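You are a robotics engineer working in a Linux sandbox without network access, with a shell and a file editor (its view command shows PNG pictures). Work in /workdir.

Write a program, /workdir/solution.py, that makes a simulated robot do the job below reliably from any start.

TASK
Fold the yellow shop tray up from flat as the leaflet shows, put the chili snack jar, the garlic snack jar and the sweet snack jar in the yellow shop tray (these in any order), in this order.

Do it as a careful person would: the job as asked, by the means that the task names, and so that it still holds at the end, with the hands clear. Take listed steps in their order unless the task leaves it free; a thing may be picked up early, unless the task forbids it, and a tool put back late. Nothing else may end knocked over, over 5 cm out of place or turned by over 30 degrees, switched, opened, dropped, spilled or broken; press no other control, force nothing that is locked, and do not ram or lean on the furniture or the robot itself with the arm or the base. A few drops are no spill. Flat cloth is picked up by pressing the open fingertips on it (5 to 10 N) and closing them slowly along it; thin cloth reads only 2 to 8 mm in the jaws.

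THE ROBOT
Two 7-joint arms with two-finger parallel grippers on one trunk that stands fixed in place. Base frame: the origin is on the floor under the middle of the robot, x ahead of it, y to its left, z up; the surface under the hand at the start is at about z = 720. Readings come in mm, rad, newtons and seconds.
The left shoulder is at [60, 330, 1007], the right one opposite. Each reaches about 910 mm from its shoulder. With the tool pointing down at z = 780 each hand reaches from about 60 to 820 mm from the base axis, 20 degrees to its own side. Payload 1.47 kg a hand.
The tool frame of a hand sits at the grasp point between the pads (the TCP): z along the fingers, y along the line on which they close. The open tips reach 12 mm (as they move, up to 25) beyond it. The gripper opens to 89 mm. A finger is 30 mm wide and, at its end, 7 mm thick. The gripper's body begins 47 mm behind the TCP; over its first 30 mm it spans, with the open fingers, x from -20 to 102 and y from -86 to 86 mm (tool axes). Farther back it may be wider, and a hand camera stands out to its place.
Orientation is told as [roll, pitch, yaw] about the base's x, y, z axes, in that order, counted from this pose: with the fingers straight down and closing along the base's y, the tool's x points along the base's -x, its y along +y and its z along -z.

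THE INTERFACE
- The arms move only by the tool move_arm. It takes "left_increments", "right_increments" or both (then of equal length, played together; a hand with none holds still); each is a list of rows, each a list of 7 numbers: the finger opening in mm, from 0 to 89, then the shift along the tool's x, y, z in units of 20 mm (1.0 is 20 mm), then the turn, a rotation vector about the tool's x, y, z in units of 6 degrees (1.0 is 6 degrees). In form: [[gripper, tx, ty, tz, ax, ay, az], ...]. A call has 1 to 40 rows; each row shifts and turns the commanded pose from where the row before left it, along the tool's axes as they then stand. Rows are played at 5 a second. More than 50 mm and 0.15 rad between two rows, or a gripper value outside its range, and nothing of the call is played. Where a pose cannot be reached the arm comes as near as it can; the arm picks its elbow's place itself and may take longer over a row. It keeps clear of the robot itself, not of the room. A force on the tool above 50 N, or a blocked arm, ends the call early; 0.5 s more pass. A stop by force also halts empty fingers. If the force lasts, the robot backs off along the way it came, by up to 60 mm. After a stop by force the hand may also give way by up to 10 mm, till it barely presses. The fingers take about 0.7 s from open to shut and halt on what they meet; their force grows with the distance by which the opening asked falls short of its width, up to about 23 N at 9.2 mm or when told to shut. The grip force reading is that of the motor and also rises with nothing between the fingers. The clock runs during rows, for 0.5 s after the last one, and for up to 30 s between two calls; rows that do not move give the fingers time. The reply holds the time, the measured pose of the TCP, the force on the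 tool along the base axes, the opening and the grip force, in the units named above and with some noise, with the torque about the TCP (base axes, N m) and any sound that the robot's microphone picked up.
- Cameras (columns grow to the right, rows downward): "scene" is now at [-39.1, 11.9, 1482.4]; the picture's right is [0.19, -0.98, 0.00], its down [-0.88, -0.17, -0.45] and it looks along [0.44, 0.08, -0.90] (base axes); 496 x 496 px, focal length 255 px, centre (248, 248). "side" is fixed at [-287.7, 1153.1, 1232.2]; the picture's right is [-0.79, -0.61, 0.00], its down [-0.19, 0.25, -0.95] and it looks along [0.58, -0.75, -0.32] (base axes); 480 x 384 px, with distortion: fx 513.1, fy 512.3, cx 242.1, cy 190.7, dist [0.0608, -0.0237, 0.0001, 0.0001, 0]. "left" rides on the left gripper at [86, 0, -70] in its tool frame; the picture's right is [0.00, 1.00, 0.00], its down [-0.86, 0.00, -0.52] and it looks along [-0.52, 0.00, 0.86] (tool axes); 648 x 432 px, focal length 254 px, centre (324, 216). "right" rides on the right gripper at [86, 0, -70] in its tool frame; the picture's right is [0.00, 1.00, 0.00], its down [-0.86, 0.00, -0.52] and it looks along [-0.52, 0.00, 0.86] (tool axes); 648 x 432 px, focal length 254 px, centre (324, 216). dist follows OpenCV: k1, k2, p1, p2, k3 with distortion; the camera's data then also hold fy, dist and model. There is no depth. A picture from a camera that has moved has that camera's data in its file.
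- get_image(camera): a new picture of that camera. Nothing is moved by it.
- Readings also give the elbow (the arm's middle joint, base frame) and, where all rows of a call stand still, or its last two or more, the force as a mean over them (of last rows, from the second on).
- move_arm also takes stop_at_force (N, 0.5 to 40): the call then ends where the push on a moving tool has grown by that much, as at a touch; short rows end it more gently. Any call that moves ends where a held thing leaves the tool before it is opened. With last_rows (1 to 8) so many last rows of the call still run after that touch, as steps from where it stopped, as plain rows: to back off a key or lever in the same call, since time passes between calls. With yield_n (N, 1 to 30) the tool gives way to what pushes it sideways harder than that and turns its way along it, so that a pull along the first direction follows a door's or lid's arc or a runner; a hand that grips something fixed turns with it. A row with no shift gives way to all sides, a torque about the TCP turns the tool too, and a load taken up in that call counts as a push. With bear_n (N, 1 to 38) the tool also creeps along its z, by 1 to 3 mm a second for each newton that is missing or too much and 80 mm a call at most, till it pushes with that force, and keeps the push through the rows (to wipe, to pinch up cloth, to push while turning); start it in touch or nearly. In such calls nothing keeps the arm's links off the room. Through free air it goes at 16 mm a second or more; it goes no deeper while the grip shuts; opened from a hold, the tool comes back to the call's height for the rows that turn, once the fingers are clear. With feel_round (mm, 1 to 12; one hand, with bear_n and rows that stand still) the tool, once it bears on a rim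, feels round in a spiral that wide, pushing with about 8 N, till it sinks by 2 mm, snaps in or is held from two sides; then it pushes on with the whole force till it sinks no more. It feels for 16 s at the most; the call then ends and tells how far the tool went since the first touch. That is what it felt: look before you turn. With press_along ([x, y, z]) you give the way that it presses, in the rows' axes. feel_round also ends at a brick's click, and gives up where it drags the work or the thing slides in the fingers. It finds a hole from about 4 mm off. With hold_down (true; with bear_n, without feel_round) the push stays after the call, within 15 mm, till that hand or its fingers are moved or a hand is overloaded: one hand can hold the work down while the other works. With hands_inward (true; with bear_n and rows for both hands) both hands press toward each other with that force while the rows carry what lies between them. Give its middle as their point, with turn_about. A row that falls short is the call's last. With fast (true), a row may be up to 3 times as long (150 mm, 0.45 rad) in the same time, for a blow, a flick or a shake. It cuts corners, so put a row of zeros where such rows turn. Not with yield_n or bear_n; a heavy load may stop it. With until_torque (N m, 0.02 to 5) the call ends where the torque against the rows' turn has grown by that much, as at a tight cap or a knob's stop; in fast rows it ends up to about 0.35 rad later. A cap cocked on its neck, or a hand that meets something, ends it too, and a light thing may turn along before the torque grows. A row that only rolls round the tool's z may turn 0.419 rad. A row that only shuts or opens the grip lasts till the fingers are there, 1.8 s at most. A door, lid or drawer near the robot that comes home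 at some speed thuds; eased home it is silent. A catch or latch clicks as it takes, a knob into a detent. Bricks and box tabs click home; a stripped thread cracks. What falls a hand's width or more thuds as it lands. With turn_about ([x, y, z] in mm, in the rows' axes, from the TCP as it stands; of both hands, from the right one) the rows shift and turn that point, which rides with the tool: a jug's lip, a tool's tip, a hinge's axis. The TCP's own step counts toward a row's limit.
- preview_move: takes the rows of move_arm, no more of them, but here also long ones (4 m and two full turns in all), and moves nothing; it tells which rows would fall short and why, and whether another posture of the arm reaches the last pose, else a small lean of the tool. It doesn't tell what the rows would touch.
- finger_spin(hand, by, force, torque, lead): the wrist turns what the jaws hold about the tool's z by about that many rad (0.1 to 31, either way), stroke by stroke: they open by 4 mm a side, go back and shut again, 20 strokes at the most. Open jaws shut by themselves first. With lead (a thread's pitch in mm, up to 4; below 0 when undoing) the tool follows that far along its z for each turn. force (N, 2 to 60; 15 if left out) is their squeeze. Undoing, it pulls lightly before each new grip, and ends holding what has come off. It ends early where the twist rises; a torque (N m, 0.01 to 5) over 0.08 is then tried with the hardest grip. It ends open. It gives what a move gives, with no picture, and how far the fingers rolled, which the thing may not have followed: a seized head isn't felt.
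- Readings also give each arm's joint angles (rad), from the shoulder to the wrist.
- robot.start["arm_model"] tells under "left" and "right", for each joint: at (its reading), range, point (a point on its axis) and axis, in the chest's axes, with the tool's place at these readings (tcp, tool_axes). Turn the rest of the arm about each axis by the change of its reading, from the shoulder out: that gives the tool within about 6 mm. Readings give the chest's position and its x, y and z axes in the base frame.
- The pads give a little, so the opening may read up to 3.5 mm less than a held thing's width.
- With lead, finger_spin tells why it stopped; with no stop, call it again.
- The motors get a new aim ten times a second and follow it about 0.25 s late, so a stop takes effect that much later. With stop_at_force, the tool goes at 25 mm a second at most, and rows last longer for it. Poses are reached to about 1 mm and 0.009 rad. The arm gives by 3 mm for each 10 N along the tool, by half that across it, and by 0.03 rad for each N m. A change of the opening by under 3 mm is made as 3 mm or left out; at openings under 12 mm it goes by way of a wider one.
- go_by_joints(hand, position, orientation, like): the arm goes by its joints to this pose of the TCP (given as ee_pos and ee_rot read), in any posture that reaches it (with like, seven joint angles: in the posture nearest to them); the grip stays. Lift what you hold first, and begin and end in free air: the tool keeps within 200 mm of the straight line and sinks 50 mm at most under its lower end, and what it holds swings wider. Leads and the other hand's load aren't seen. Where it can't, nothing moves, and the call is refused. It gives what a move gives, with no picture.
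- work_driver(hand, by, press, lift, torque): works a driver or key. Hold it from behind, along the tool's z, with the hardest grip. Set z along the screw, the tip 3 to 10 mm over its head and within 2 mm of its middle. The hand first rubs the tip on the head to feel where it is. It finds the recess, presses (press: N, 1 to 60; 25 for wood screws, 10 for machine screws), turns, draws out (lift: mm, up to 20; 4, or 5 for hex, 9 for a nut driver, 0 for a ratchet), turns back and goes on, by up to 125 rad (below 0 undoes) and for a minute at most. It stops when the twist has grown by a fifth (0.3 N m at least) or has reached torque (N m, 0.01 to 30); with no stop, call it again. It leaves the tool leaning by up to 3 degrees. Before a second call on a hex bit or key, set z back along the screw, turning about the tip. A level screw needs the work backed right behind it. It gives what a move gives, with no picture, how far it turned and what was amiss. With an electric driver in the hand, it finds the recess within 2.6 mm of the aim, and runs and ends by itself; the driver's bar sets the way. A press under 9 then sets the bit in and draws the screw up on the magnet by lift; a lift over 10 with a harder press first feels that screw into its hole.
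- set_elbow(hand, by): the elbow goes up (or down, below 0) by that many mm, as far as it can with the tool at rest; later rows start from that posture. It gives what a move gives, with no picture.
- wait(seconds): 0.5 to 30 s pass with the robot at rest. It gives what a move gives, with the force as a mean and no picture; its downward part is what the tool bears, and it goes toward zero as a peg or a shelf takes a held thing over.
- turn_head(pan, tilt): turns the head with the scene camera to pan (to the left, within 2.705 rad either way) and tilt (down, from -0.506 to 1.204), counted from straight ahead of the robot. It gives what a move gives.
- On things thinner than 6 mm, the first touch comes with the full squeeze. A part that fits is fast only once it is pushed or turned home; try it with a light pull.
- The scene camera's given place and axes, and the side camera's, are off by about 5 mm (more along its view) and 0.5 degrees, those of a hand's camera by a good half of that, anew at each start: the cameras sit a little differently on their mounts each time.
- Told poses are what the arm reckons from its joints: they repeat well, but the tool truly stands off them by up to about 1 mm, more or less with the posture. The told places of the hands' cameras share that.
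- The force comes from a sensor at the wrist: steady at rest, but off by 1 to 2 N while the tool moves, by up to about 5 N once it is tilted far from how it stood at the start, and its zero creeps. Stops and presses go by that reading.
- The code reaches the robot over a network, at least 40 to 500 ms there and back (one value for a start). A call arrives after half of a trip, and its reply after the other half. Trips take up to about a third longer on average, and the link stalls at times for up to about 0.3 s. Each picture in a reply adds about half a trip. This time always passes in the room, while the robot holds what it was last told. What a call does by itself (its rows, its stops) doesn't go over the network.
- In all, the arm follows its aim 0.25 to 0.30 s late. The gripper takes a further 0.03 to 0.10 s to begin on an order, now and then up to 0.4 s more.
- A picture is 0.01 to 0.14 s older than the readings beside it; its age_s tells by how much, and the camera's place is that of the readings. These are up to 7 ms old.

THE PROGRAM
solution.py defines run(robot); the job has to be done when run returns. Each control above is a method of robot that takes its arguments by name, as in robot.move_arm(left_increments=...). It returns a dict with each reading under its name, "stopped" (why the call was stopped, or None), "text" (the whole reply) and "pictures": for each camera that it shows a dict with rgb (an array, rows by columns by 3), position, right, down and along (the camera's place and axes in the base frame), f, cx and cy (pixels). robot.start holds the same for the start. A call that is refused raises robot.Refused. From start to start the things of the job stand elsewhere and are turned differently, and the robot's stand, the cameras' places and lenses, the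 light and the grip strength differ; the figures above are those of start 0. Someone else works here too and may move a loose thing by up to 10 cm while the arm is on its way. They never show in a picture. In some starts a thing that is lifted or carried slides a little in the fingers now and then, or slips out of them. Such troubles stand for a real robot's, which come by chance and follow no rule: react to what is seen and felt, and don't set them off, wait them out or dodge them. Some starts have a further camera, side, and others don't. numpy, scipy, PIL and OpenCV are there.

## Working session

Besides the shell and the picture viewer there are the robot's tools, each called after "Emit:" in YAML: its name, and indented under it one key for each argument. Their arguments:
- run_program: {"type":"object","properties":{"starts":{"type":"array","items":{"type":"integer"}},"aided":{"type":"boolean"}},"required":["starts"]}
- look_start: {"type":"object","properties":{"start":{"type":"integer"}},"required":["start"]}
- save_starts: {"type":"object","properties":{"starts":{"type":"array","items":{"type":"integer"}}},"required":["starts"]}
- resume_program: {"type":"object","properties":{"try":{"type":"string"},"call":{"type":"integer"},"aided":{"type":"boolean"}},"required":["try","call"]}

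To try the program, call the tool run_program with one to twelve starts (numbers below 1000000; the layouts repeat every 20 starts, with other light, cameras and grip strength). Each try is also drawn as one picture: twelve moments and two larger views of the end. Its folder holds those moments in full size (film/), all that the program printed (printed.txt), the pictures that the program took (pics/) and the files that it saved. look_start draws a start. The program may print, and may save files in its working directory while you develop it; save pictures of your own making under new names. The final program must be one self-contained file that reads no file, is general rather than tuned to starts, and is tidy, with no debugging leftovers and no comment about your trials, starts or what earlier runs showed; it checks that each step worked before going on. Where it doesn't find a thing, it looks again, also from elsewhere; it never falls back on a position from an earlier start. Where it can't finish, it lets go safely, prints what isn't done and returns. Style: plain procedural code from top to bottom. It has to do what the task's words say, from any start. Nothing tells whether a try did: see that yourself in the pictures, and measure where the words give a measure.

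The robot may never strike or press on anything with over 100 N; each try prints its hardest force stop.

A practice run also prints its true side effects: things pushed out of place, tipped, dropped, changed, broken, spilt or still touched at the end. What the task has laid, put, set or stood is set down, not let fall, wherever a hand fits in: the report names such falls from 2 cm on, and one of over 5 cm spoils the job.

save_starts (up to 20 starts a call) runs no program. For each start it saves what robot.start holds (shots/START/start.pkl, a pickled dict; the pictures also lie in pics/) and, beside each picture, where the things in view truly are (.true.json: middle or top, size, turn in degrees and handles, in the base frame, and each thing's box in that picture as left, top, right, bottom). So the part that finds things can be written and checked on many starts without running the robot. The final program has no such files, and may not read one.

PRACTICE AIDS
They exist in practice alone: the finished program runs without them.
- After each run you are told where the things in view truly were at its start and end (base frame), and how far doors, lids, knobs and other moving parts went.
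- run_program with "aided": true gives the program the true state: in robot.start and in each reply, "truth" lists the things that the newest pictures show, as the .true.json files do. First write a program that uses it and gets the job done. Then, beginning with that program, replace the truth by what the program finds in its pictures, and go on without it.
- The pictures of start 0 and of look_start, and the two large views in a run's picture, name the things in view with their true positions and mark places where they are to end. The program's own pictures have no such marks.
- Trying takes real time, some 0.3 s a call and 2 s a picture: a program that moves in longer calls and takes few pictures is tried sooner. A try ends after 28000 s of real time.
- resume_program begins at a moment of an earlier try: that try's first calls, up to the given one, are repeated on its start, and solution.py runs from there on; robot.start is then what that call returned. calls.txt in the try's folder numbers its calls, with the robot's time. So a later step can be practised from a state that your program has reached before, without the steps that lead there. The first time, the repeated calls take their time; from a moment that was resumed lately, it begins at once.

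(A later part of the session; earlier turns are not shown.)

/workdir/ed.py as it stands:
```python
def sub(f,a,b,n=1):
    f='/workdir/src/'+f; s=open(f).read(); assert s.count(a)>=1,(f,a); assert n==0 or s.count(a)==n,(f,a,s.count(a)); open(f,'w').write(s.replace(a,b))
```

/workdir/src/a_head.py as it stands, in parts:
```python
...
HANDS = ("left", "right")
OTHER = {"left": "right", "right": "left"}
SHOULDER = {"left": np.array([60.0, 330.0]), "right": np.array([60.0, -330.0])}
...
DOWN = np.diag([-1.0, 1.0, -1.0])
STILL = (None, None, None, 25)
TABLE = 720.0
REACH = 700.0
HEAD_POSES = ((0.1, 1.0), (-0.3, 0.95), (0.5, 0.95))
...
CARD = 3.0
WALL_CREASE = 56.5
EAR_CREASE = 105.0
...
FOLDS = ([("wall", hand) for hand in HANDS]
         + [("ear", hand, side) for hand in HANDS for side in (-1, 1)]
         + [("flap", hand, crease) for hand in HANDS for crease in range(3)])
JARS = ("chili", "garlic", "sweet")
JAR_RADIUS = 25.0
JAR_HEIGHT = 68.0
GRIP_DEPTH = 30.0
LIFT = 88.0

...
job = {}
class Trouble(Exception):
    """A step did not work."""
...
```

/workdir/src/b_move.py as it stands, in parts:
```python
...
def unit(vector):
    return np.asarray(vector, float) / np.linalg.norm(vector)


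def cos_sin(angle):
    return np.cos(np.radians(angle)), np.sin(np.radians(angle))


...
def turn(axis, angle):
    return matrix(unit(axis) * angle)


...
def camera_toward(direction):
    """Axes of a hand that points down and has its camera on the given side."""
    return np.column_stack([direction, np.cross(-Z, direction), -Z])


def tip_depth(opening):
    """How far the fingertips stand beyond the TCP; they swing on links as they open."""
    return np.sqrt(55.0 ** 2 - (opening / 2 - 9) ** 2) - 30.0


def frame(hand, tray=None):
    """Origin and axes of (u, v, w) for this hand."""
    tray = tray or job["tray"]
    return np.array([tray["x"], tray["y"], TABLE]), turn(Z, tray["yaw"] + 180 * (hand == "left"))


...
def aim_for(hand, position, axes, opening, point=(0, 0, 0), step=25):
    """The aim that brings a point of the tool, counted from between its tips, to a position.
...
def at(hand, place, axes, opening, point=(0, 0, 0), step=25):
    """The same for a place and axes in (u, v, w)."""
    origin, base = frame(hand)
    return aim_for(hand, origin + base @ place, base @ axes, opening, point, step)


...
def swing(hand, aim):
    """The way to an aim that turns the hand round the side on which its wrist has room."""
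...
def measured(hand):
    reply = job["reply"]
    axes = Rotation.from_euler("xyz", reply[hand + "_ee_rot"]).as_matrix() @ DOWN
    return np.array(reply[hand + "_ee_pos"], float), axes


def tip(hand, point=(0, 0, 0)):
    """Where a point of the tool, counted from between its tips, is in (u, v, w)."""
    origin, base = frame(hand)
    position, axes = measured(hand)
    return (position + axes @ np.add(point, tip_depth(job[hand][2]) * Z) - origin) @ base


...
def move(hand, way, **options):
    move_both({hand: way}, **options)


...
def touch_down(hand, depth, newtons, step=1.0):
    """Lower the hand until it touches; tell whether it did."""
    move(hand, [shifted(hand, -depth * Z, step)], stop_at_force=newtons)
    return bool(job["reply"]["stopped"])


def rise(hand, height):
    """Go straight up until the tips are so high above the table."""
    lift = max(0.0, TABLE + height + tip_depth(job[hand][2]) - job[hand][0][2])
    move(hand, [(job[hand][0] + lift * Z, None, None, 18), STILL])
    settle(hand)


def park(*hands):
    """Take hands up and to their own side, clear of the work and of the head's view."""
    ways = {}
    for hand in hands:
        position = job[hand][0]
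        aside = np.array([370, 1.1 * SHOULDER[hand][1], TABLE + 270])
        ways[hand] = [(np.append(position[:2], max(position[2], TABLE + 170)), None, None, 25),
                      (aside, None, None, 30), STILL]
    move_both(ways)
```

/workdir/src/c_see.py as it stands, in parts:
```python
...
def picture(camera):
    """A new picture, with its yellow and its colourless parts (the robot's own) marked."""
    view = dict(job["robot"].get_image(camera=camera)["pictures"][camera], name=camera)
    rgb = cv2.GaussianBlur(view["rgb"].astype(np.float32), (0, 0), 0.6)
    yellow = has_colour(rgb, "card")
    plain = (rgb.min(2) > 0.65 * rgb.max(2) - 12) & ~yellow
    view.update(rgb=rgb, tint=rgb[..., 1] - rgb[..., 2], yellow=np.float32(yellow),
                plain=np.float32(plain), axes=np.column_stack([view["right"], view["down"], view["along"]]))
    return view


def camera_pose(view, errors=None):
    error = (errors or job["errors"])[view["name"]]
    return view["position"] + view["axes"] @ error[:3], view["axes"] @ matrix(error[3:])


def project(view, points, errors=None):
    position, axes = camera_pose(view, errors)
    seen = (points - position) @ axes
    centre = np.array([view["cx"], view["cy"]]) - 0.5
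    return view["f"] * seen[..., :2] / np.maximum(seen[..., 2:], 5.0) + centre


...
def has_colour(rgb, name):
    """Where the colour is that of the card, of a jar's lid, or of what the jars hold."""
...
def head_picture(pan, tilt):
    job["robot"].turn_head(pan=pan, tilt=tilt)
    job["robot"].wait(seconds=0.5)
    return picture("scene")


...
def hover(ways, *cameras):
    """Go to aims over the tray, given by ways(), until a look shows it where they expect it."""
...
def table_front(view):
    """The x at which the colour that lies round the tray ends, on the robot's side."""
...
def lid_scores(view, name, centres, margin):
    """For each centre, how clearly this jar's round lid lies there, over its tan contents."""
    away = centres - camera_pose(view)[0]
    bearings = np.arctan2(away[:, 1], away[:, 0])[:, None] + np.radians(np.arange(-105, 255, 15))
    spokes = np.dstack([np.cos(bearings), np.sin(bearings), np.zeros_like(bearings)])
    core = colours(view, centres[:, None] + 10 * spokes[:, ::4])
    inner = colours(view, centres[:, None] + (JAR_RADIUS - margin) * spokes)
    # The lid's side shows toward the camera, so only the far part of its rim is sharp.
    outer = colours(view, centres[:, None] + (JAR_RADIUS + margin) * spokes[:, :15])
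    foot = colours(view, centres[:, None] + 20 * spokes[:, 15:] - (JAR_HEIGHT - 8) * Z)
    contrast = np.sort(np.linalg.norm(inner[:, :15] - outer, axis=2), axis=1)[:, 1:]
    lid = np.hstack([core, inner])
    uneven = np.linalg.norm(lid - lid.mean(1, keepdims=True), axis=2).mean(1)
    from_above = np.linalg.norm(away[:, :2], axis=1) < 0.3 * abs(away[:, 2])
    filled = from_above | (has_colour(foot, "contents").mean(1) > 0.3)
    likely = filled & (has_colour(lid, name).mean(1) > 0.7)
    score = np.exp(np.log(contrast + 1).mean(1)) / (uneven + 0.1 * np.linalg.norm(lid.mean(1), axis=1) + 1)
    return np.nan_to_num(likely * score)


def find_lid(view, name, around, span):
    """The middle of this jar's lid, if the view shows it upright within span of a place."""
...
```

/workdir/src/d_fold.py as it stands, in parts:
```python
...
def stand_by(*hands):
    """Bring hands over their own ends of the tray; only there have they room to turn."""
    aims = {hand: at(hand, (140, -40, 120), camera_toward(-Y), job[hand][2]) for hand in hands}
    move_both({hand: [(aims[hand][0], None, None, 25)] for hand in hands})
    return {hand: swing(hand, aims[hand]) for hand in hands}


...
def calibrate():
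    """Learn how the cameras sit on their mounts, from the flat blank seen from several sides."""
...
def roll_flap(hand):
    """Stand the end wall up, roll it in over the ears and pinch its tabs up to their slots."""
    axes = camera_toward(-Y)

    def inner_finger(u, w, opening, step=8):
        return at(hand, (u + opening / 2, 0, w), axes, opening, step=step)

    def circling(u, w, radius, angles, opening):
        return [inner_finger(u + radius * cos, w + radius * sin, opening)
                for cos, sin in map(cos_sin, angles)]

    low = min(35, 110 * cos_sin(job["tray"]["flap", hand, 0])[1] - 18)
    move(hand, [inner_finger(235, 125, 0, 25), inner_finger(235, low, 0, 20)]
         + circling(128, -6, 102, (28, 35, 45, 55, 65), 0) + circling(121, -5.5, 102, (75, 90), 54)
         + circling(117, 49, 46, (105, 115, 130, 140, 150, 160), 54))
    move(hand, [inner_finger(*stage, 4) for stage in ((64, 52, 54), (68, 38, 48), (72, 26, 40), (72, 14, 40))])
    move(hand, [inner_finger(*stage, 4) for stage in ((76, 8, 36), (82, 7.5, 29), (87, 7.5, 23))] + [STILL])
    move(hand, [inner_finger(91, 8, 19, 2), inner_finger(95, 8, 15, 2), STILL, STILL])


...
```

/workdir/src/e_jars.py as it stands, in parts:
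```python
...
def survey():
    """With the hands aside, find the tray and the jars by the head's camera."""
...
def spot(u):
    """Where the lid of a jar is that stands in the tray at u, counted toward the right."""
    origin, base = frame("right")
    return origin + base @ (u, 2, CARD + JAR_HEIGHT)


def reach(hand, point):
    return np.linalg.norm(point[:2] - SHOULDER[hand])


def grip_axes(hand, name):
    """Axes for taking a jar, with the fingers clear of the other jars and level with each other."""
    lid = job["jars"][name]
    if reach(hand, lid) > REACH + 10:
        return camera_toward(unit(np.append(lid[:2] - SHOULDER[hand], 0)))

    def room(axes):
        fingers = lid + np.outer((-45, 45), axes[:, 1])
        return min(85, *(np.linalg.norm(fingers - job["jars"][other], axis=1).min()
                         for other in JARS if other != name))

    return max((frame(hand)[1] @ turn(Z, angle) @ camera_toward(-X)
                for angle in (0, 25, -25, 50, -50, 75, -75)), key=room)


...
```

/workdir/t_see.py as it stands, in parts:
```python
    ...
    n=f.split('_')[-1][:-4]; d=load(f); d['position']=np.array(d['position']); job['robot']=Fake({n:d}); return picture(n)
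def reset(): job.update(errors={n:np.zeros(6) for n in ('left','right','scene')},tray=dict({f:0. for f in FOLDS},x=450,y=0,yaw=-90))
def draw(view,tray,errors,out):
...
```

View /workdir/v/a.png

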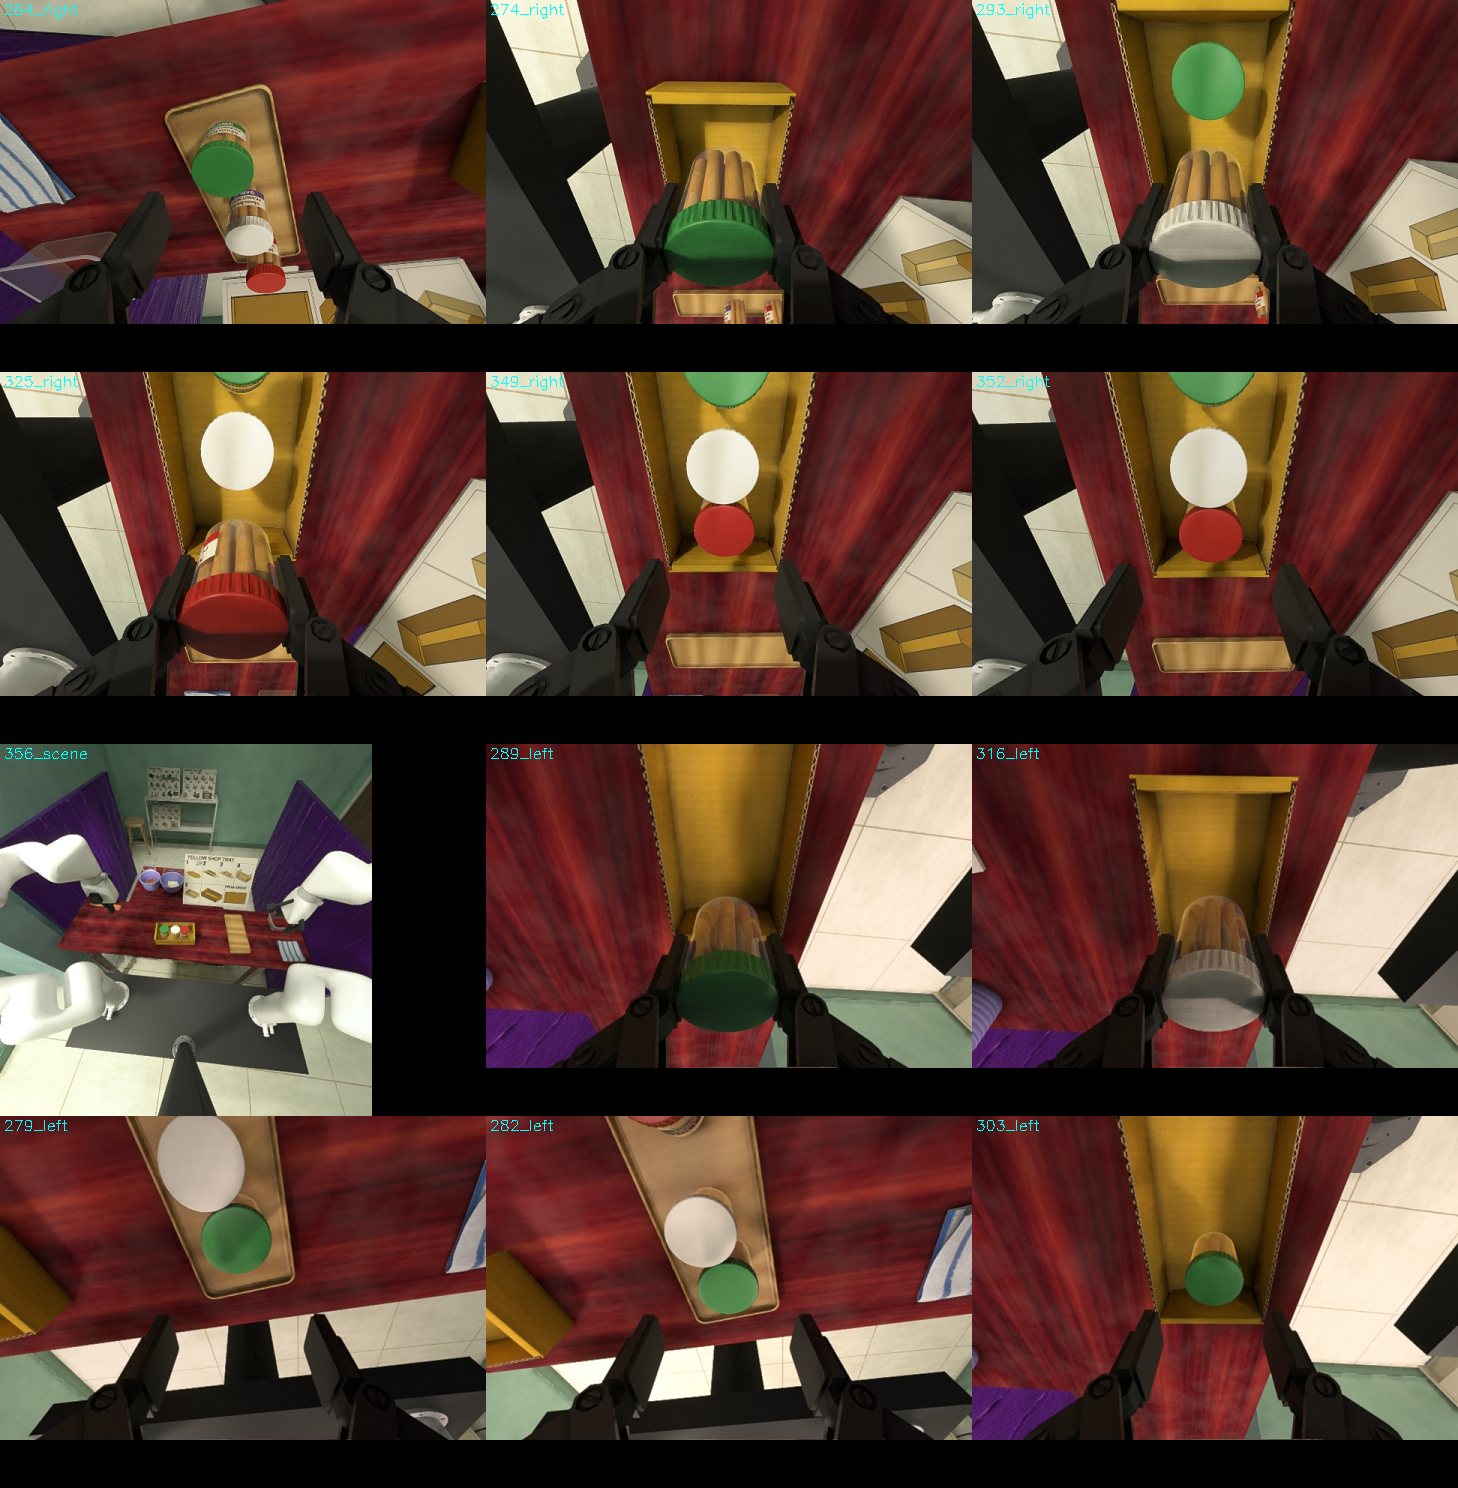

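View /workdir/runs/040_start11/film.png

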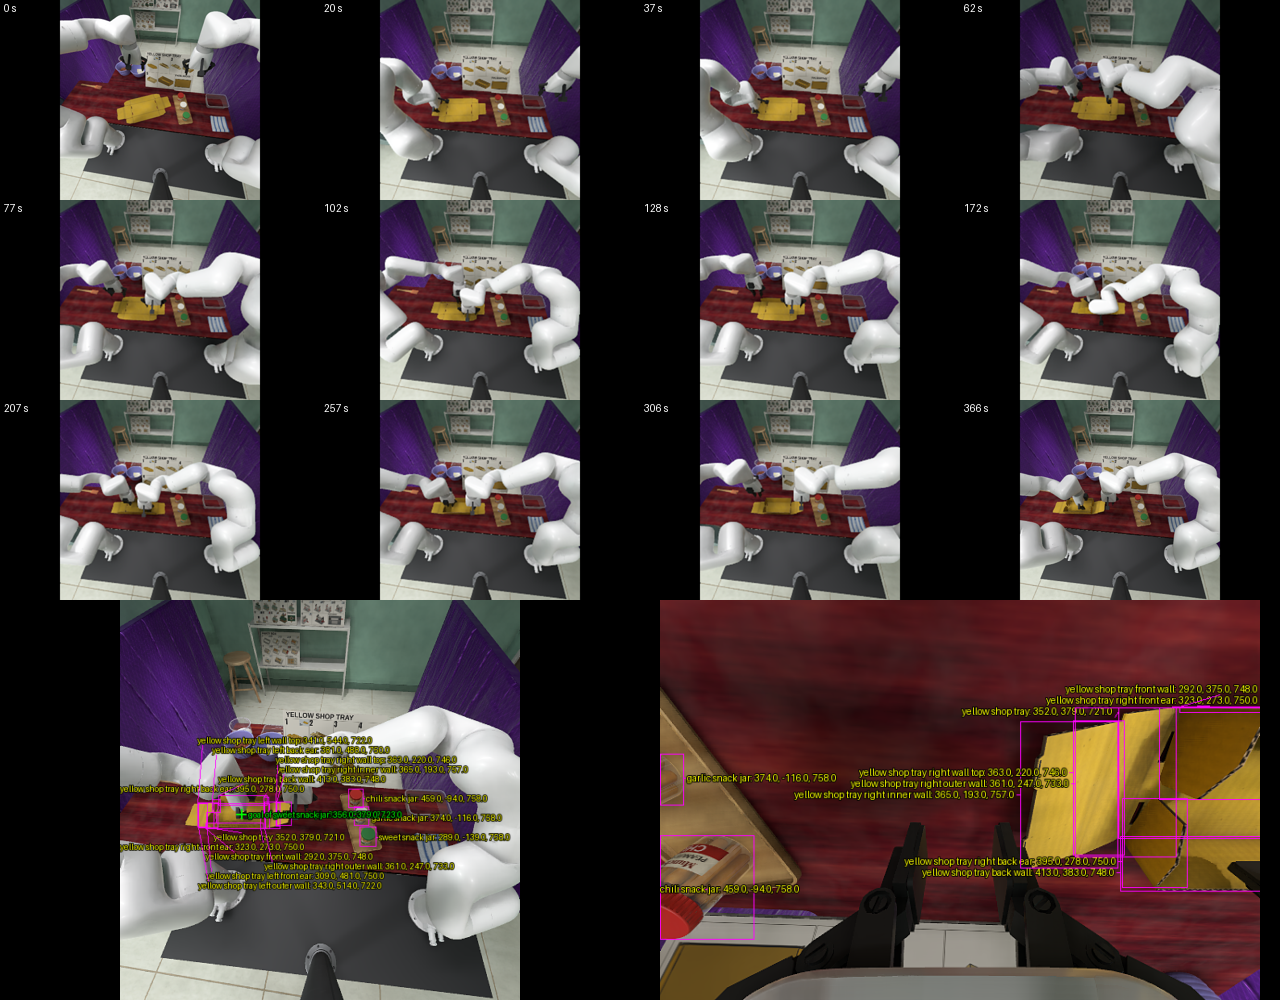

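```bash
cd /workdir && ls runs; for r in runs/03[3-7]_*; do echo "=== $r"; sed -n '/^def run/,$p' $r/solution.py | head -48 | cut -c1-210; tail -22 $r/printed.txt | cut -c1-200; done 2>&1 | head -300
```

```text
002_start11
003_start1
004_start1
005_start1
006_start1
007_start1
008_start1
009_start1
010_start1
011_start1
012_start1
013_start1
014_start1
015_start1
016_start1
017_start1
018_start1
019_start1
020_start1
021_start1
022_start1
023_start1
023_start11
023_start2
023_start9
024_start1
025_start1
026_start1
027_start1
027_start11
027_start2
027_start9
028_start1
029_start1
030_start1
031_start1
032_start1
033_start1
034_start1
035_start1
036_start1
037_start1
038_start1
039_start16
039_start2
040_start11
040_start15
040_start2
=== runs/033_start1
def run(robot):
    resume(robot,'left'); h='left'; state((h,))
    Q=ori(-Y)
    def st(t): rep(h,t); print(S['last'][h+'_width'],S['last'][h+'_gripper_force'],end=' '); state((h,))
    mv(h,[at([50,10,70],Q,30)]); state((h,))
    mv(h,[at([103,0,70],Q,0),at([103,0,62],Q,0),STILL]); sync(h)
    for N in (5,12,20,28,36):
        r=mv(h,[STILL]*4,bear_n=N); st(N)
    print(r['text'],r.keys())
    mv(h,[shift(h,[0,0,20],5),at([50,10,70],Q,30)]); st('off')
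STATE  bw=90.9 fw=91.6 lbe=89.5 liw=108.2 low=89.8 lwt=70.6 rbe=121.3 riw=32.2 row=84.4 rwt=78.1 off [0. 0.] 0.0
  CLOSE -10
=== runs/034_start1
def run(robot):
    resume(robot,'left'); h='left'
    Q=ori(-Y)
    def st(t): rep(h,t); print(S['last'][h+'_width'],S['last'][h+'_gripper_force'],end=' '); state((h,))
    release('right',80); mv('right',[at([-160,0,130],ori(Y),30)])
    mv(h,[at([50,10,70],Q,30)]); state((h,))
    mv(h,[at([104,0,70],Q,0),at([104,0,62],Q,0),STILL]); sync(h)
    for N in (5,12,20,28,36):
        r=mv(h,[STILL]*4,bear_n=N); st(N)
    print(r['text'],r.keys())
    mv(h,[shift(h,[0,0,30],5),at([50,10,70],Q,30)]); st('off')
left_ft_force: [-9.4, 5.9, 34.8]
left_mean force: [-9.68, 4.35, 33.06]
left_wrist_torque: [-0.04, 0.2, 0.0]
left_width: 0.0
left_gripper_force: 21.7
left_joint angles: [0.063, -0.066, -0.03, 2.691, 0.007, 0.503, 0.119]
left_elbow: [93.0, 328.8, 1303.0]
right_ee_pos: [428.2, 52.7, 874.6]
right_ee_rot: [0.002, 0.0, 0.098]
right_ft_force: [-0.2, -0.4, 0.1]
right_mean force: [-0.2, -0.3, 0.07]
right_wrist_torque: [0.06, -0.02, 0.0]
right_width: 30.5
right_gripper_force: 0.0
right_joint angles: [0.82, 0.304, -0.019, 1.93, 0.009, 0.906, -2.442]
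right_elbow: [154.9, -230.1, 1271.0]
left joints allow a turn about the tool's z of: [3.142, -2.793]
chest position: [-0.8, -0.2, 1007.0]
chest axes: [[1.0, 0.0, 0.0007], [0.0, 1.0, 0.0002], [-0.0007, -0.0002, 1.0]]
head pan, tilt: [0.002, 0.918] dict_keys(['stopped', 'text', 'time', 'left_ee_pos', 'left_ee_rot', 'left_ft_force', 'left_mean force', 'left_wrist_torque', 'left_width', 'left_gripper_force', 'left_jo
  NOTE 364.6 ['heard: click, click']
off tip [50.1 10.1 54. ] F [ 0.   0.2 -0.1] 30.0 0.0 STATE  bw=87.3 fw=87.7 lbe=89.5 liw=96.9 low=89.5 lwt=82.3 rbe=90.9 rfe=91.8 riw=14.9 row=50.2 rwt=43.7 off [-12.6   2.6] 0.3
=== runs/035_start1
def run(robot):
    resume(robot,'right'); state(('right',))
    roll('right',True); release('left',60)
    holder('left'); raise_flap('left'); roll('left',False); release('right',80); state(('left','right'))
two tip [221.6  27.9   2.7] F [4.9 0.9 0.2] STATE  bw=81.7 fw=85.5 lbe=83.3 liw=2.4 low=3.2 lwt=2.8 rbe=88.8 rfe=79.4 riw=92.5 row=37.4 rwt=31.5 off [0. 0.] 0.0
70 tip [145.3   0.1  98.5] F [ 1.1  1.  -0.1] STATE  bw=81.9 fw=85.7 lbe=83.4 liw=8.4 low=62.5 lwt=9.3 rbe=88.6 rfe=79.4 riw=92.4 row=36.9 rwt=31.8 off [0.  0.2] -0.0
STATE  bw=81.4 fw=84.5 lfe=87.2 low=30.0 rbe=88.4 rfe=78.5 riw=91.5 row=34.7 rwt=32.6 off [0.  0.2] -0.0
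up tip [148.3  -0.1  95.9] F [0.8 0.4 0.4] 53.2 0.1 STATE  bw=80.6 fw=83.8 lbe=88.5 liw=5.7 low=85.7 lwt=6.4 rbe=88.4 rfe=78.4 riw=91.2 row=34.0 rwt=32.8 off [0.  0.2] -0.0
160 tip [100.7   0.1  64.2] F [ 0.9 -0.5  2.4] 53.5 0.1 STATE  fw=83.5 lbe=98.5 lfe=103.7 liw=11.7 low=91.6 lwt=64.6 rbe=88.4 rfe=78.6 riw=91.1 row=33.9 rwt=32.9 off [0.  0.3] -0.0
in tip [90.4 -0.3 33.8] F [-0.8  0.8  4.1] 43.2 1.5 STATE  fw=83.4 lbe=95.1 lfe=91.0 liw=54.3 low=90.5 lwt=75.0 rbe=88.4 rfe=78.7 riw=91.0 row=33.8 rwt=32.9 off [0.  0.3] -0.0
  CLOSE 6
low tip [94.2  0.4  8.3] F [-1.9 -0.2  0.2] 36.5 0.9 STATE  fw=83.3 lbe=89.1 lfe=89.6 liw=74.1 low=88.0 lwt=76.4 rbe=88.4 rfe=78.7 riw=91.0 row=33.7 rwt=33.0 off [0.  0.3] -0.0
29 tip [96.4  0.4  7.7] F [-2.  -0.3  0.2] 28.5 1.9 STATE  fw=83.2 lbe=89.2 lfe=89.5 liw=82.6 low=88.4 lwt=75.8 rbe=88.4 rfe=78.7 riw=91.0 row=33.7 rwt=33.0 off [0.  0.3] -0.0
23 tip [99.4  0.5  6.6] F [1.1 1.2 0. ] 21.5 2.4 STATE  fw=83.2 lbe=89.3 lfe=89.5 liw=100.5 low=89.0 lwt=65.5 rbe=88.4 rfe=78.7 riw=90.9 row=33.6 rwt=33.0 off [0.  0.3] -0.0
  NOTE 336.6 ['stopped in row 2 (left hand): the held thing left the tool; the commanded pose is now the measured one']
19 tip [100.7  -0.7   8.5] F [ 0.5 -0.2 -1. ] 18.8 1.5 STATE  fw=83.2 lbe=89.7 lfe=89.5 liw=102.7 low=89.4 lwt=65.6 rbe=88.4 rfe=78.7 riw=90.9 row=33.6 rwt=33.0 off [0.  0.3] -0.0
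15 tip [102.9  -0.3   8.8] F [ 0.9 -2.2  0.1] 14.8 1.8 STATE  fw=83.2 lbe=89.5 lfe=89.5 liw=106.3 low=89.5 lwt=67.2 rbe=88.4 rfe=78.7 riw=90.9 row=33.6 rwt=33.1 off [0.  0.3] -0.0
11 tip [104.7  -0.2   8.9] F [ 1.2 -1.5  0.2] 10.5 2.7 STATE  fw=83.2 lbe=89.9 lfe=89.6 liw=110.9 low=90.0 lwt=67.8 rbe=88.4 rfe=78.8 riw=90.9 row=33.6 rwt=33.1 off [0.  0.3] -0.0
7 tip [105.1  -0.2   8.9] F [ 2.3 -1.3  0.1] 9.2 12.2 STATE  bw=82.4 fw=83.2 lbe=89.6 lfe=89.6 liw=112.1 low=90.0 lwt=67.8 rbe=88.4 rfe=78.8 riw=90.9 row=33.6 off [0.  0.2] -0.0
down tip [105.1  -0.2   8.9] F [3.6 0.3 4.7] 9.2 12.4 STATE  bw=82.4 fw=83.2 lbe=89.6 lfe=89.6 liw=112.1 low=90.0 lwt=67.9 rbe=88.4 rfe=78.8 riw=90.9 row=33.6 off [0.  0.2] -0.0
down tip [105.1  -0.2   8.9] F [ 4.   2.4 10.1] 9.2 11.9 STATE  bw=82.5 fw=83.2 lbe=89.6 lfe=89.6 liw=112.0 low=90.0 lwt=68.0 rbe=88.4 rfe=78.8 riw=90.9 row=33.6 off [0.  0.2] -0.0
down tip [105.1  -0.3   8.8] F [ 4.3  4.4 15.1] 9.2 12.7 STATE  bw=82.5 fw=83.2 lbe=89.6 lfe=89.6 liw=111.6 low=90.0 lwt=68.4 rbe=88.4 rfe=78.8 riw=90.9 row=33.6 off [0.  0.2] -0.0
down tip [105.3  -0.9   6.5] F [ 4.7  4.3 15.8] 9.2 12.3 STATE  bw=82.6 fw=83.2 lbe=89.6 lfe=89.6 liw=110.9 low=90.0 lwt=69.1 rbe=88.4 rfe=78.8 riw=90.9 row=33.5 off [0.  0.2] -0.0
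open tip [105.    0.1  89.5] F [0.  0.  0.1] 29.5 0.1 STATE  fw=82.8 lbe=87.4 lfe=88.0 liw=65.8 low=51.2 lwt=41.9 rbe=88.4 rfe=78.7 riw=90.6 row=33.5 rwt=33.2 off [0.4 0.7] 0.3
  NOTE 351.5 ['stopped in row 3 (right hand): the held thing left the tool; the commanded pose is now the measured one']
STATE  fw=80.2 lbe=87.4 lfe=88.0 liw=65.8 low=51.2 lwt=41.8 rbe=88.4 rfe=78.8 riw=70.5 row=40.8 rwt=32.5 off [-0.3  1.3] 0.1
=== runs/036_start1
def run(robot):
    resume(robot,'right'); state(('right',))
    roll('right',True); release('left',60)
    holder('left'); raise_flap('left'); roll('left',False); release('right',80); state(('left','right'))
STATE  bw=77.7 fw=76.1 row=30.3 off [ 0. -0.] -0.0
up tip [121.   -0.7  96.4] F [ 1.6  0.5 -0.1] 53.2 0.0 STATE  bw=77.6 fw=76.1 riw=5.6 row=86.1 rwt=6.5 off [0.  0.2] -0.0
170 tip [79.7 -0.1 61.5] F [-0.2  0.6  4.1] 34.5 1.5 STATE  bw=77.5 fw=76.4 rfe=105.0 riw=13.7 row=93.1 rwt=64.2 off [0.  0.2] -0.0
in tip [79.2 -0.3 52.6] F [ 0.4 -0.7  7.6] 30.0 1.7 STATE  bw=77.5 fw=76.9 rfe=105.8 riw=42.0 row=93.7 rwt=60.0 off [0.  0.2] -0.0
free tip [80.2 -0.1 51. ] F [ 1.2 -0.6  6.2] 30.0 0.6 STATE  bw=77.5 fw=77.0 rfe=103.4 riw=49.2 row=93.2 rwt=58.5 off [0.  0.2] -0.0
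ears tip [-105.2    2.2   51.4] F [-0.3 -0.4  6.4] STATE  fw=89.8 rbe=93.3 rfe=93.4 riw=47.6 row=90.6 rwt=61.9 off [0.1 0.2] -0.0
ears tip [-104.8    0.4   48.8] F [-0.9 -1.7 16.8] STATE  fw=91.9 riw=47.5 row=90.5 rwt=61.9 off [0.1 0.2] -0.0
braced tip [80.6 -0.1 50.8] F [1.  0.6 2.6] 30.0 1.2 STATE  fw=91.9 riw=47.5 row=90.5 rwt=61.9 off [0.1 0.2] -0.0
  NOTE 258.9 ['stopped in row 2 (right hand): the held thing left the tool; the commanded pose is now the measured one']
a tip [84.4 -0.  46.1] F [-0.4 -0.3  4.1] 27.2 1.7 STATE  fw=91.7 riw=61.3 row=90.1 rwt=63.7 off [0.  0.5] 0.2
  NOTE 262.0 ['stopped in row 5 (right hand): the held thing left the tool; the commanded pose is now the measured one']
b tip [88.   0.9 36.3] F [-1.4 -0.2  3.1] 23.5 1.1 STATE  bw=91.6 riw=81.9 row=89.9 rwt=66.8 off [0.1 0.3] 0.2
low tip [82.6  1.6 11.4] F [ 1.8 -0.2  3. ] 27.2 1.5 STATE  bw=91.6 riw=92.8 row=89.9 rwt=65.4 off [0.1 0.3] 0.2
near tip [96.3  0.5  7.3] F [ 0.8 -1.1  0.1] 13.2 1.5 STATE  fw=91.7 riw=109.8 row=90.3 rwt=65.6 off [0.  0.5] 0.2
97 tip [97.2  0.9  7.5] F [-1.1  0.3 -0.4] 12.8 0.9 STATE  bw=91.6 riw=110.6 row=90.3 rwt=65.6 off [0.1 0.3] 0.2
98 tip [98.5  0.7  7.2] F [-1.1  0.5 -0.2] 12.8 0.8 STATE  fw=91.7 riw=111.9 row=90.3 rwt=65.6 off [0.  0.5] 0.2
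99 tip [99.3  0.8  7.3] F [-1.  -1.  -0.2] 12.8 0.8 STATE  bw=91.6 riw=113.0 row=90.3 rwt=65.6 off [0.1 0.3] 0.2
100 tip [100.3   1.2   7.4] F [-0.7  0.6 -0.3] 12.8 0.2 STATE  bw=91.6 riw=114.3 row=90.3 rwt=65.5 off [0.1 0.3] 0.2
101 tip [100.6   0.9   7.6] F [-2.1  0.8 -0.9] 12.8 0.7 STATE  bw=91.6 riw=114.4 row=90.3 rwt=65.4 off [0.  0.1] -0.0
102 tip [100.9   0.4   8.1] F [-3.2  1.2 -0.7] 13.2 1.7 STATE  bw=91.6 riw=114.4 row=90.3 rwt=65.4 off [0.2 0. ] -0.1
103 tip [101.1   0.4   8.2] F [-3.5  0.3 -0.7] 13.2 2.7 STATE  bw=91.6 riw=114.5 row=90.2 rwt=65.4 off [0.7 0.2] -0.3
open tip [90.7  0.7 89.7] F [ 0.7 -0.5  0. ] 30.0 0.1 STATE  bw=91.8 riw=97.8 row=88.6 rwt=54.8 off [1.  0.2] -0.3
=== runs/037_start1
def run(robot):
    resume(robot,'right'); state(('right',))
    roll('right',True); release('left',60); state(('left','right'))
braced tip [231.4   0.3  34.5] F [ 0.5 -0.3  0.2] 0.0 20.4 STATE  bw=85.5 fw=85.7 row=30.1 off [-0.  -0.6] 0.2
up tip [120.8  -0.5  97.5] F [ 1.2  0.2 -0.1] 54.5 0.0 STATE  bw=84.6 riw=5.5 row=84.9 rwt=6.1 off [-2.1 -0.8] -0.0
160 tip [73.3 -0.2 66.6] F [1.3 0.3 2.4] 54.8 0.0 STATE  bw=84.5 riw=12.6 row=90.6 rwt=62.6 off [-2.  -0.5] 0.2
52 tip [63.3 -0.9 53.5] F [1.6 0.1 2.1] 54.8 0.0 STATE  fw=85.5 riw=10.4 row=90.6 rwt=81.9 off [-2.1 -0.6] 0.2
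38 tip [67.  -0.6 41.2] F [ 0.8 -0.7  3.2] 48.5 0.4 STATE  fw=85.5 riw=18.9 row=90.5 rwt=94.8 off [-2.1 -0.6] 0.2
26 tip [71.   0.5 28.9] F [ 0.3 -0.2  3. ] 40.5 0.4 STATE  bw=85.7 fw=86.0 riw=34.6 row=90.2 rwt=97.8 off [-2.  -0.6] 0.2
14 tip [70.8  0.  16.1] F [-0.5 -0.3  2.1] 40.5 0.9 STATE  bw=85.8 fw=86.1 riw=45.4 row=90.1 rwt=98.3 off [-2.  -0.6] 0.2
8 tip [76.  -0.2  9.7] F [-0.2  0.1  2. ] 35.5 0.4 STATE  bw=85.9 fw=86.2 riw=53.4 row=90.1 rwt=98.5 off [-1.  -0.7] 0.2
7.5 tip [80.9 -0.3  8.9] F [-1.4 -0.5 -0.1] 29.2 0.6 STATE  bw=85.9 fw=86.2 riw=59.1 row=89.9 rwt=98.1 off [-0.2 -0.8] 0.3
7.5 tip [85.  -0.7  8.6] F [-1.7 -0.6 -0.2] 25.5 8.9 STATE  fw=86.2 lbe=86.3 riw=67.0 row=88.8 rwt=94.1 off [ 0.9 -0.9] 0.2
8 tip [94.6  0.1  9.2] F [ 3.4 -0.3  0.1] 14.8 15.6 STATE  fw=86.0 riw=106.4 row=89.6 rwt=69.8 off [-1.1 -0.5] 0.2
8 tip [95.  -0.3  9.4] F [ 0.5  0.2 -0.1] 14.8 0.1 STATE  fw=86.0 riw=107.3 row=89.7 rwt=70.1 off [-1.1 -0.5] 0.2
8 tip [96.4 -0.3  9.3] F [ 2.7 -0.6  0.4] 12.0 0.9 STATE  fw=86.0 riw=107.1 row=89.7 rwt=70.1 off [-1.1 -0.5] 0.2
97 tip [96.4 -0.3  9.3] F [ 1.6  0.2 -0.3] 12.0 0.4 STATE  fw=86.0 riw=107.0 row=89.6 rwt=70.1 off [-1.1 -0.5] 0.2
98 tip [96.7 -0.6  9.6] F [-1.1 -0.5  0.3] 12.0 0.7 STATE  fw=86.0 riw=106.3 row=89.6 rwt=70.7 off [-1.1 -0.5] 0.2
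99 tip [98.  -0.8  9.4] F [-2.5 -0.2  0. ] 12.5 1.8 STATE  fw=86.0 lbe=86.2 riw=106.3 row=89.6 rwt=70.7 off [-0.1 -1. ] -0.0
100 tip [98.5 -0.4  9.4] F [-2.4 -0.1 -0.1] 12.5 2.0 STATE  fw=86.0 lbe=85.3 riw=106.3 row=89.6 rwt=70.7 off [ 0.7 -0.6] 0.3
101 tip [99.7 -0.7  9.4] F [-2.7  0.1 -0.1] 12.5 1.3 STATE  fw=86.0 lbe=82.0 lfe=85.1 riw=106.3 row=89.6 rwt=70.7 off [ 1.9 -0.7] 0.2
102 tip [100.7  -0.7   9.4] F [-2.6  0.2 -0.1] 12.5 2.0 STATE  fw=86.0 lbe=79.7 lfe=83.0 riw=106.3 row=89.6 rwt=70.7 off [ 2.9 -0.8] 0.2
103 tip [101.4  -0.7   9.5] F [-2.8  0.2  0. ] 12.5 1.8 STATE  fw=86.0 lbe=77.5 lfe=81.1 riw=106.3 row=89.6 rwt=70.7 off [ 3.7 -0.9] 0.3
open tip [90.1 -0.3 91.1] F [ 0.3 -0.3  0.3] 30.5 0.1 STATE  bw=86.3 lbe=76.2 lfe=79.1 riw=106.7 row=89.6 rwt=70.1 off [ 4. -1.] 0.2
STATE  bw=86.3 fw=86.7 lbe=76.2 lfe=79.1 riw=106.6 row=89.6 rwt=70.1 off [ 4. -1.] 0.2
```

```bash
cd /workdir && python3 - <<'E'
from ed import sub
sub('c_see.py','''    """A new picture, with its yellow and its colourless parts (the robot's own) marked."""''','''    """A new picture, with its yellow parts marked, and those that the robot and its load hide."""''')
sub('c_see.py','''view["down"], view["along"]]))
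    return view
''','''view["down"], view["along"]]))
    if job["carrier"]:
        load = measured(job["carrier"])[0] + [(30 * cos, 30 * sin, height) for height in (20, -68)
                                              for cos, sin in map(cos_sin, range(0, 360, 30))]
        hull = cv2.convexHull(np.int32(project(view, load)))
        cv2.fillConvexPoly(view["yellow"], hull, 0)
        cv2.fillConvexPoly(view["plain"], hull, 1)
    return view
''')
sub('c_see.py','''    filled = from_above | (has_colour(foot, "contents").mean(1) > 0.3)
''','''    below = np.any([has_colour(foot, kind) for kind in ("contents", "garlic", "sweet") if kind != name], axis=0)
    filled = from_above | (below.mean(1) > 0.3)
''')
sub('d_fold.py','''    low = min(35, 110 * cos_sin(job["tray"]["flap", hand, 0])[1] - 18)
    move(hand, [inner_finger(235, 125, 0, 25), inner_finger(235, low, 0, 20)]
         + circling(128, -6, 102, (28, 35, 45, 55, 65), 0) + circling(121, -5.5, 102, (75, 90), 54)
         + circling(117, 49, 46, (105, 115, 130, 140, 150, 160), 54))
''','''    # The flap's edge would jam under the sloping backs of the fingers, so their sides raise it.
    low = min(35, 110 * cos_sin(job["tray"]["flap", hand, 0])[1] - 18)
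    move(hand, swing(hand, at(hand, (243, 0, 110), camera_toward(-X), 0))
         + [at(hand, (243, 0, low), camera_toward(-X), 0, step=20)]
         + [on_edge(angle) for angle in (28, 35, 45, 55, 65)] + [on_edge(75, 15), on_edge(80, 50)]
         + [inner_finger(133 - opening / 4.5, 96.5, opening) for opening in (0, 18, 30, 42, 54)])
    move(hand, [inner_finger(117 + 46 * cos, 49 + 46 * sin, 54)
                for cos, sin in map(cos_sin, (105, 115, 130, 140, 150, 160))])
''')
sub('d_fold.py','''    def circling(u, w, radius, angles, opening):
        return [inner_finger(u + radius * cos, w + radius * sin, opening)
                for cos, sin in map(cos_sin, angles)]
''','''    def on_edge(angle, twist=0):
        cos, sin = cos_sin(angle)
        place = (123 + 111 * cos, 0, 111 * sin - 13)
        return at(hand, place, turn(Z, twist) @ camera_toward(-X), 0, step=8)
''')
s=open('src/e_jars.py').read()
s=s[:s.index('def grip_axes')]+'''def choose_grip(hand, name):
    """Axes and opening for taking a jar, with the fingers clear of other jars and of the walls.

    Where there is a choice, the hand's camera keeps to the robot's side, away from the leaflet.
    """
    lid = job["jars"][name]
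    if reach(hand, lid) > REACH + 10:
        return camera_toward(unit(np.append(lid[:2] - SHOULDER[hand], 0))), 80
    origin, base = frame(hand)

    def room(grip):
        axes, opening = grip
        fingers = lid + [(x, side * (opening / 2 + y), 0) for x in (-15, 0, 15)
                         for y in (0, 6, 12, 18) for side in (-1, 1)] @ axes.T
        walls = (abs((fingers - origin) @ base)[:, :2] - (EAR_CREASE, WALL_CREASE)).max(1)
        return min(12, abs(walls).min() - CARD,
                   *(np.linalg.norm(fingers - job["jars"][other], axis=1).min() - JAR_RADIUS
                     for other in JARS if other != name))

    return max(((turn(Z, yaw if hand == "left" else -yaw) @ DOWN, opening)
                for opening in (80, 62) for yaw in range(15, 195, 15)), key=room)


def over_jar(hand, name):
    axes, opening = choose_grip(hand, name)
    move(hand, swing(hand, aim_for(hand, job["jars"][name] + 45 * Z, axes, opening)) + [STILL])
    return axes, opening


def sight_jar(hand, name):
    """Find a jar anew, from close by or else by the head's camera; tell by how many mm it lay off."""
    before = job["jars"][name]
    lid = find_lid(picture(hand), name, before, 130)
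    for pan, tilt in HEAD_POSES:
        if lid is None:
            park(*HANDS)
            lid = find_lid(head_picture(pan, tilt), name, before, 300)
    if lid is None:
        raise Trouble(f"the {name} jar is not to be seen standing")
    job["jars"][name] = lid
    return np.linalg.norm(lid - before)


def release(hand):
    job["carrier"] = None
    move(hand, [(None, None, max(66, job[hand][2]), 25), STILL])
    rise(hand, 120)


def take_jar(hand, name):
    """Grip a jar by its sides; tell whether it is in the fingers."""
    lid = job["jars"][name]
    axes, opening = over_jar(hand, name)
    move(hand, [aim_for(hand, lid + 14 * Z, axes, opening, step=15)])
    move(hand, [aim_for(hand, lid, axes, opening, lid_point(opening), 5), STILL], stop_at_force=6)
    if not job["reply"]["stopped"]:
        move(hand, [(None, None, 0, 25), STILL])
        if abs(job["reply"][hand + "_width"] - 2 * JAR_RADIUS) < 6:
            job["carrier"] = hand
            return True
    release(hand)
    return False


def lid_point(opening):
    """Where the top of a jar is in the grip, counted from between the tips."""
    return -(tip_depth(opening) + 15) * Z


def stand_jar(hand, name, u):
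    """Carry the jar that is held over the tray and lower it at u until it stands on the floor."""
    grip = job[hand][1]

    def over(place):
        wanted = frame(hand)[1] @ camera_toward(-X)[:, 1]
        twist = np.degrees(np.arctan2(np.cross(grip[:, 1], wanted)[2], grip[:, 1] @ wanted))
        return swing(hand, aim_for(hand, spot(place) + LIFT * Z, turn(Z, twist) @ grip, 0, lid_point(0), 18))

    for _ in range(3):
        rise(hand, LIFT + 32)
        # From here the camera sees the tray's right end past the jar.
        hover(lambda: {hand: over(160 if hand == "right" else 59)}, hand)
        move(hand, over(u) + [STILL])
        height = tip(hand)[2]
        if not touch_down(hand, LIFT - 14, 4, 5):
            touch_down(hand, 24, 3, 1.5)
        if job["reply"]["stopped"] and height - tip(hand)[2] > LIFT - 36:
            return
    raise Trouble(f"the {name} jar meets something before the tray's floor")


def in_place(name, u):
    return np.linalg.norm(job["jars"][name] - spot(u)) < 8


def place_jar(name, u):
    for _ in range(12):
        lid = job["jars"][name]
        hand = "right" if reach("right", spot(u)) < REACH and reach("right", lid) < reach("left", lid) else "left"
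        park(OTHER[hand])
        over_jar(hand, name)
        if sight_jar(hand, name) < 12 and not in_place(name, u) and take_jar(hand, name):
            try:
                stand_jar(hand, name, u)
            except Slip:
                print(f"The {name} jar slipped out of the fingers.")
            job["jars"][name] = np.append(measured(hand)[0][:2], lid[2])
            release(hand)
            sight_jar(hand, name)
        if in_place(name, u):
            return
    raise Trouble(f"the {name} jar could not be stood in the tray")


def overview():
    """With the hands aside, look at the jars by the head's camera; tell which ones it shows."""
    park(*HANDS)
    view = head_picture(*HEAD_POSES[0])
    lids = {name: find_lid(view, name, job["jars"][name], 130) for name in JARS}
    lids = {name: lid for name, lid in lids.items() if lid is not None}
    job["jars"].update(lids)
    return list(lids)


def fill_tray():
    overview()
    spots = dict(zip(sorted(JARS, key=lambda name: reach("left", job["jars"][name])), (-59, 0, 59)))
    unsure = list(spots)
    for _ in range(2):
        for name in unsure:
            place_jar(name, spots[name])
        hover(lambda: stand_by(*HANDS), *HANDS)
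        seen = overview()
        unsure = [name for name, u in spots.items() if name not in seen or not in_place(name, u)]
        if not unsure:
            return


def run(robot):
    job.update(robot=robot, reply=robot.start, clicks=0, carrier=None,
               errors={camera: np.zeros(6) for camera in (*HANDS, "scene")},
               tray=dict(dict.fromkeys(FOLDS, 0.0), x=450.0, y=0.0, yaw=-90.0))
    for hand in HANDS:
        job[hand] = measured(hand) + (89,)
    view = survey()
    make_room(max(table_front(view) + 143, 370), np.mean([lid[1] for lid in job["jars"].values()]) + 345, -88)
    calibrate()
    fold_tray()
    fill_tray()


'''
open('src/e_jars.py','w').write(s)
sub('b_move.py','''        ways[hand] = [(np.append(position[:2], max(position[2], TABLE + 170)), None, None, 25),
                      (aside, None, None, 30), STILL]
''','''        if np.linalg.norm(aside - position) > 10:
            ways[hand] = [(np.append(position[:2], max(position[2], TABLE + 170)), None, None, 25),
                          (aside, None, None, 30), STILL]
''')
sub('a_head.py','GRIP_DEPTH = 30.0\n','')
E
sed -i "s/def reset(): job.update(/def reset(): job.update(carrier=None,/" t_see.py
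cat > dev/x_jars.py <<'E'
# jars only: move each jar on to the bare table and then on to the flat blank
def fold_tray():
    overview()
    for k,name in enumerate(JARS):
        hand='right'; over_jar(hand,name)
        for _ in range(4):
            if sight_jar(hand,name)<12 and take_jar(hand,name):
                try:
                    rise(hand,120); move(hand,[(job[hand][0]+[-25,-100,0],None,None,18),STILL])
                    touch_down(hand,70,4,5) or touch_down(hand,30,3,1.5)
                except Slip: print('SLIP',name)
                job["jars"][name] = np.append(measured(hand)[0][:2], 791); release(hand); sight_jar(hand,name); break
            over_jar(hand,name)
def make_room(*a): pass
E
cat src/[a-e]_*.py src/z_aid.py dev/x_jars.py > solution.py && python3 -c "import solution"
```

```text
(no output)
```

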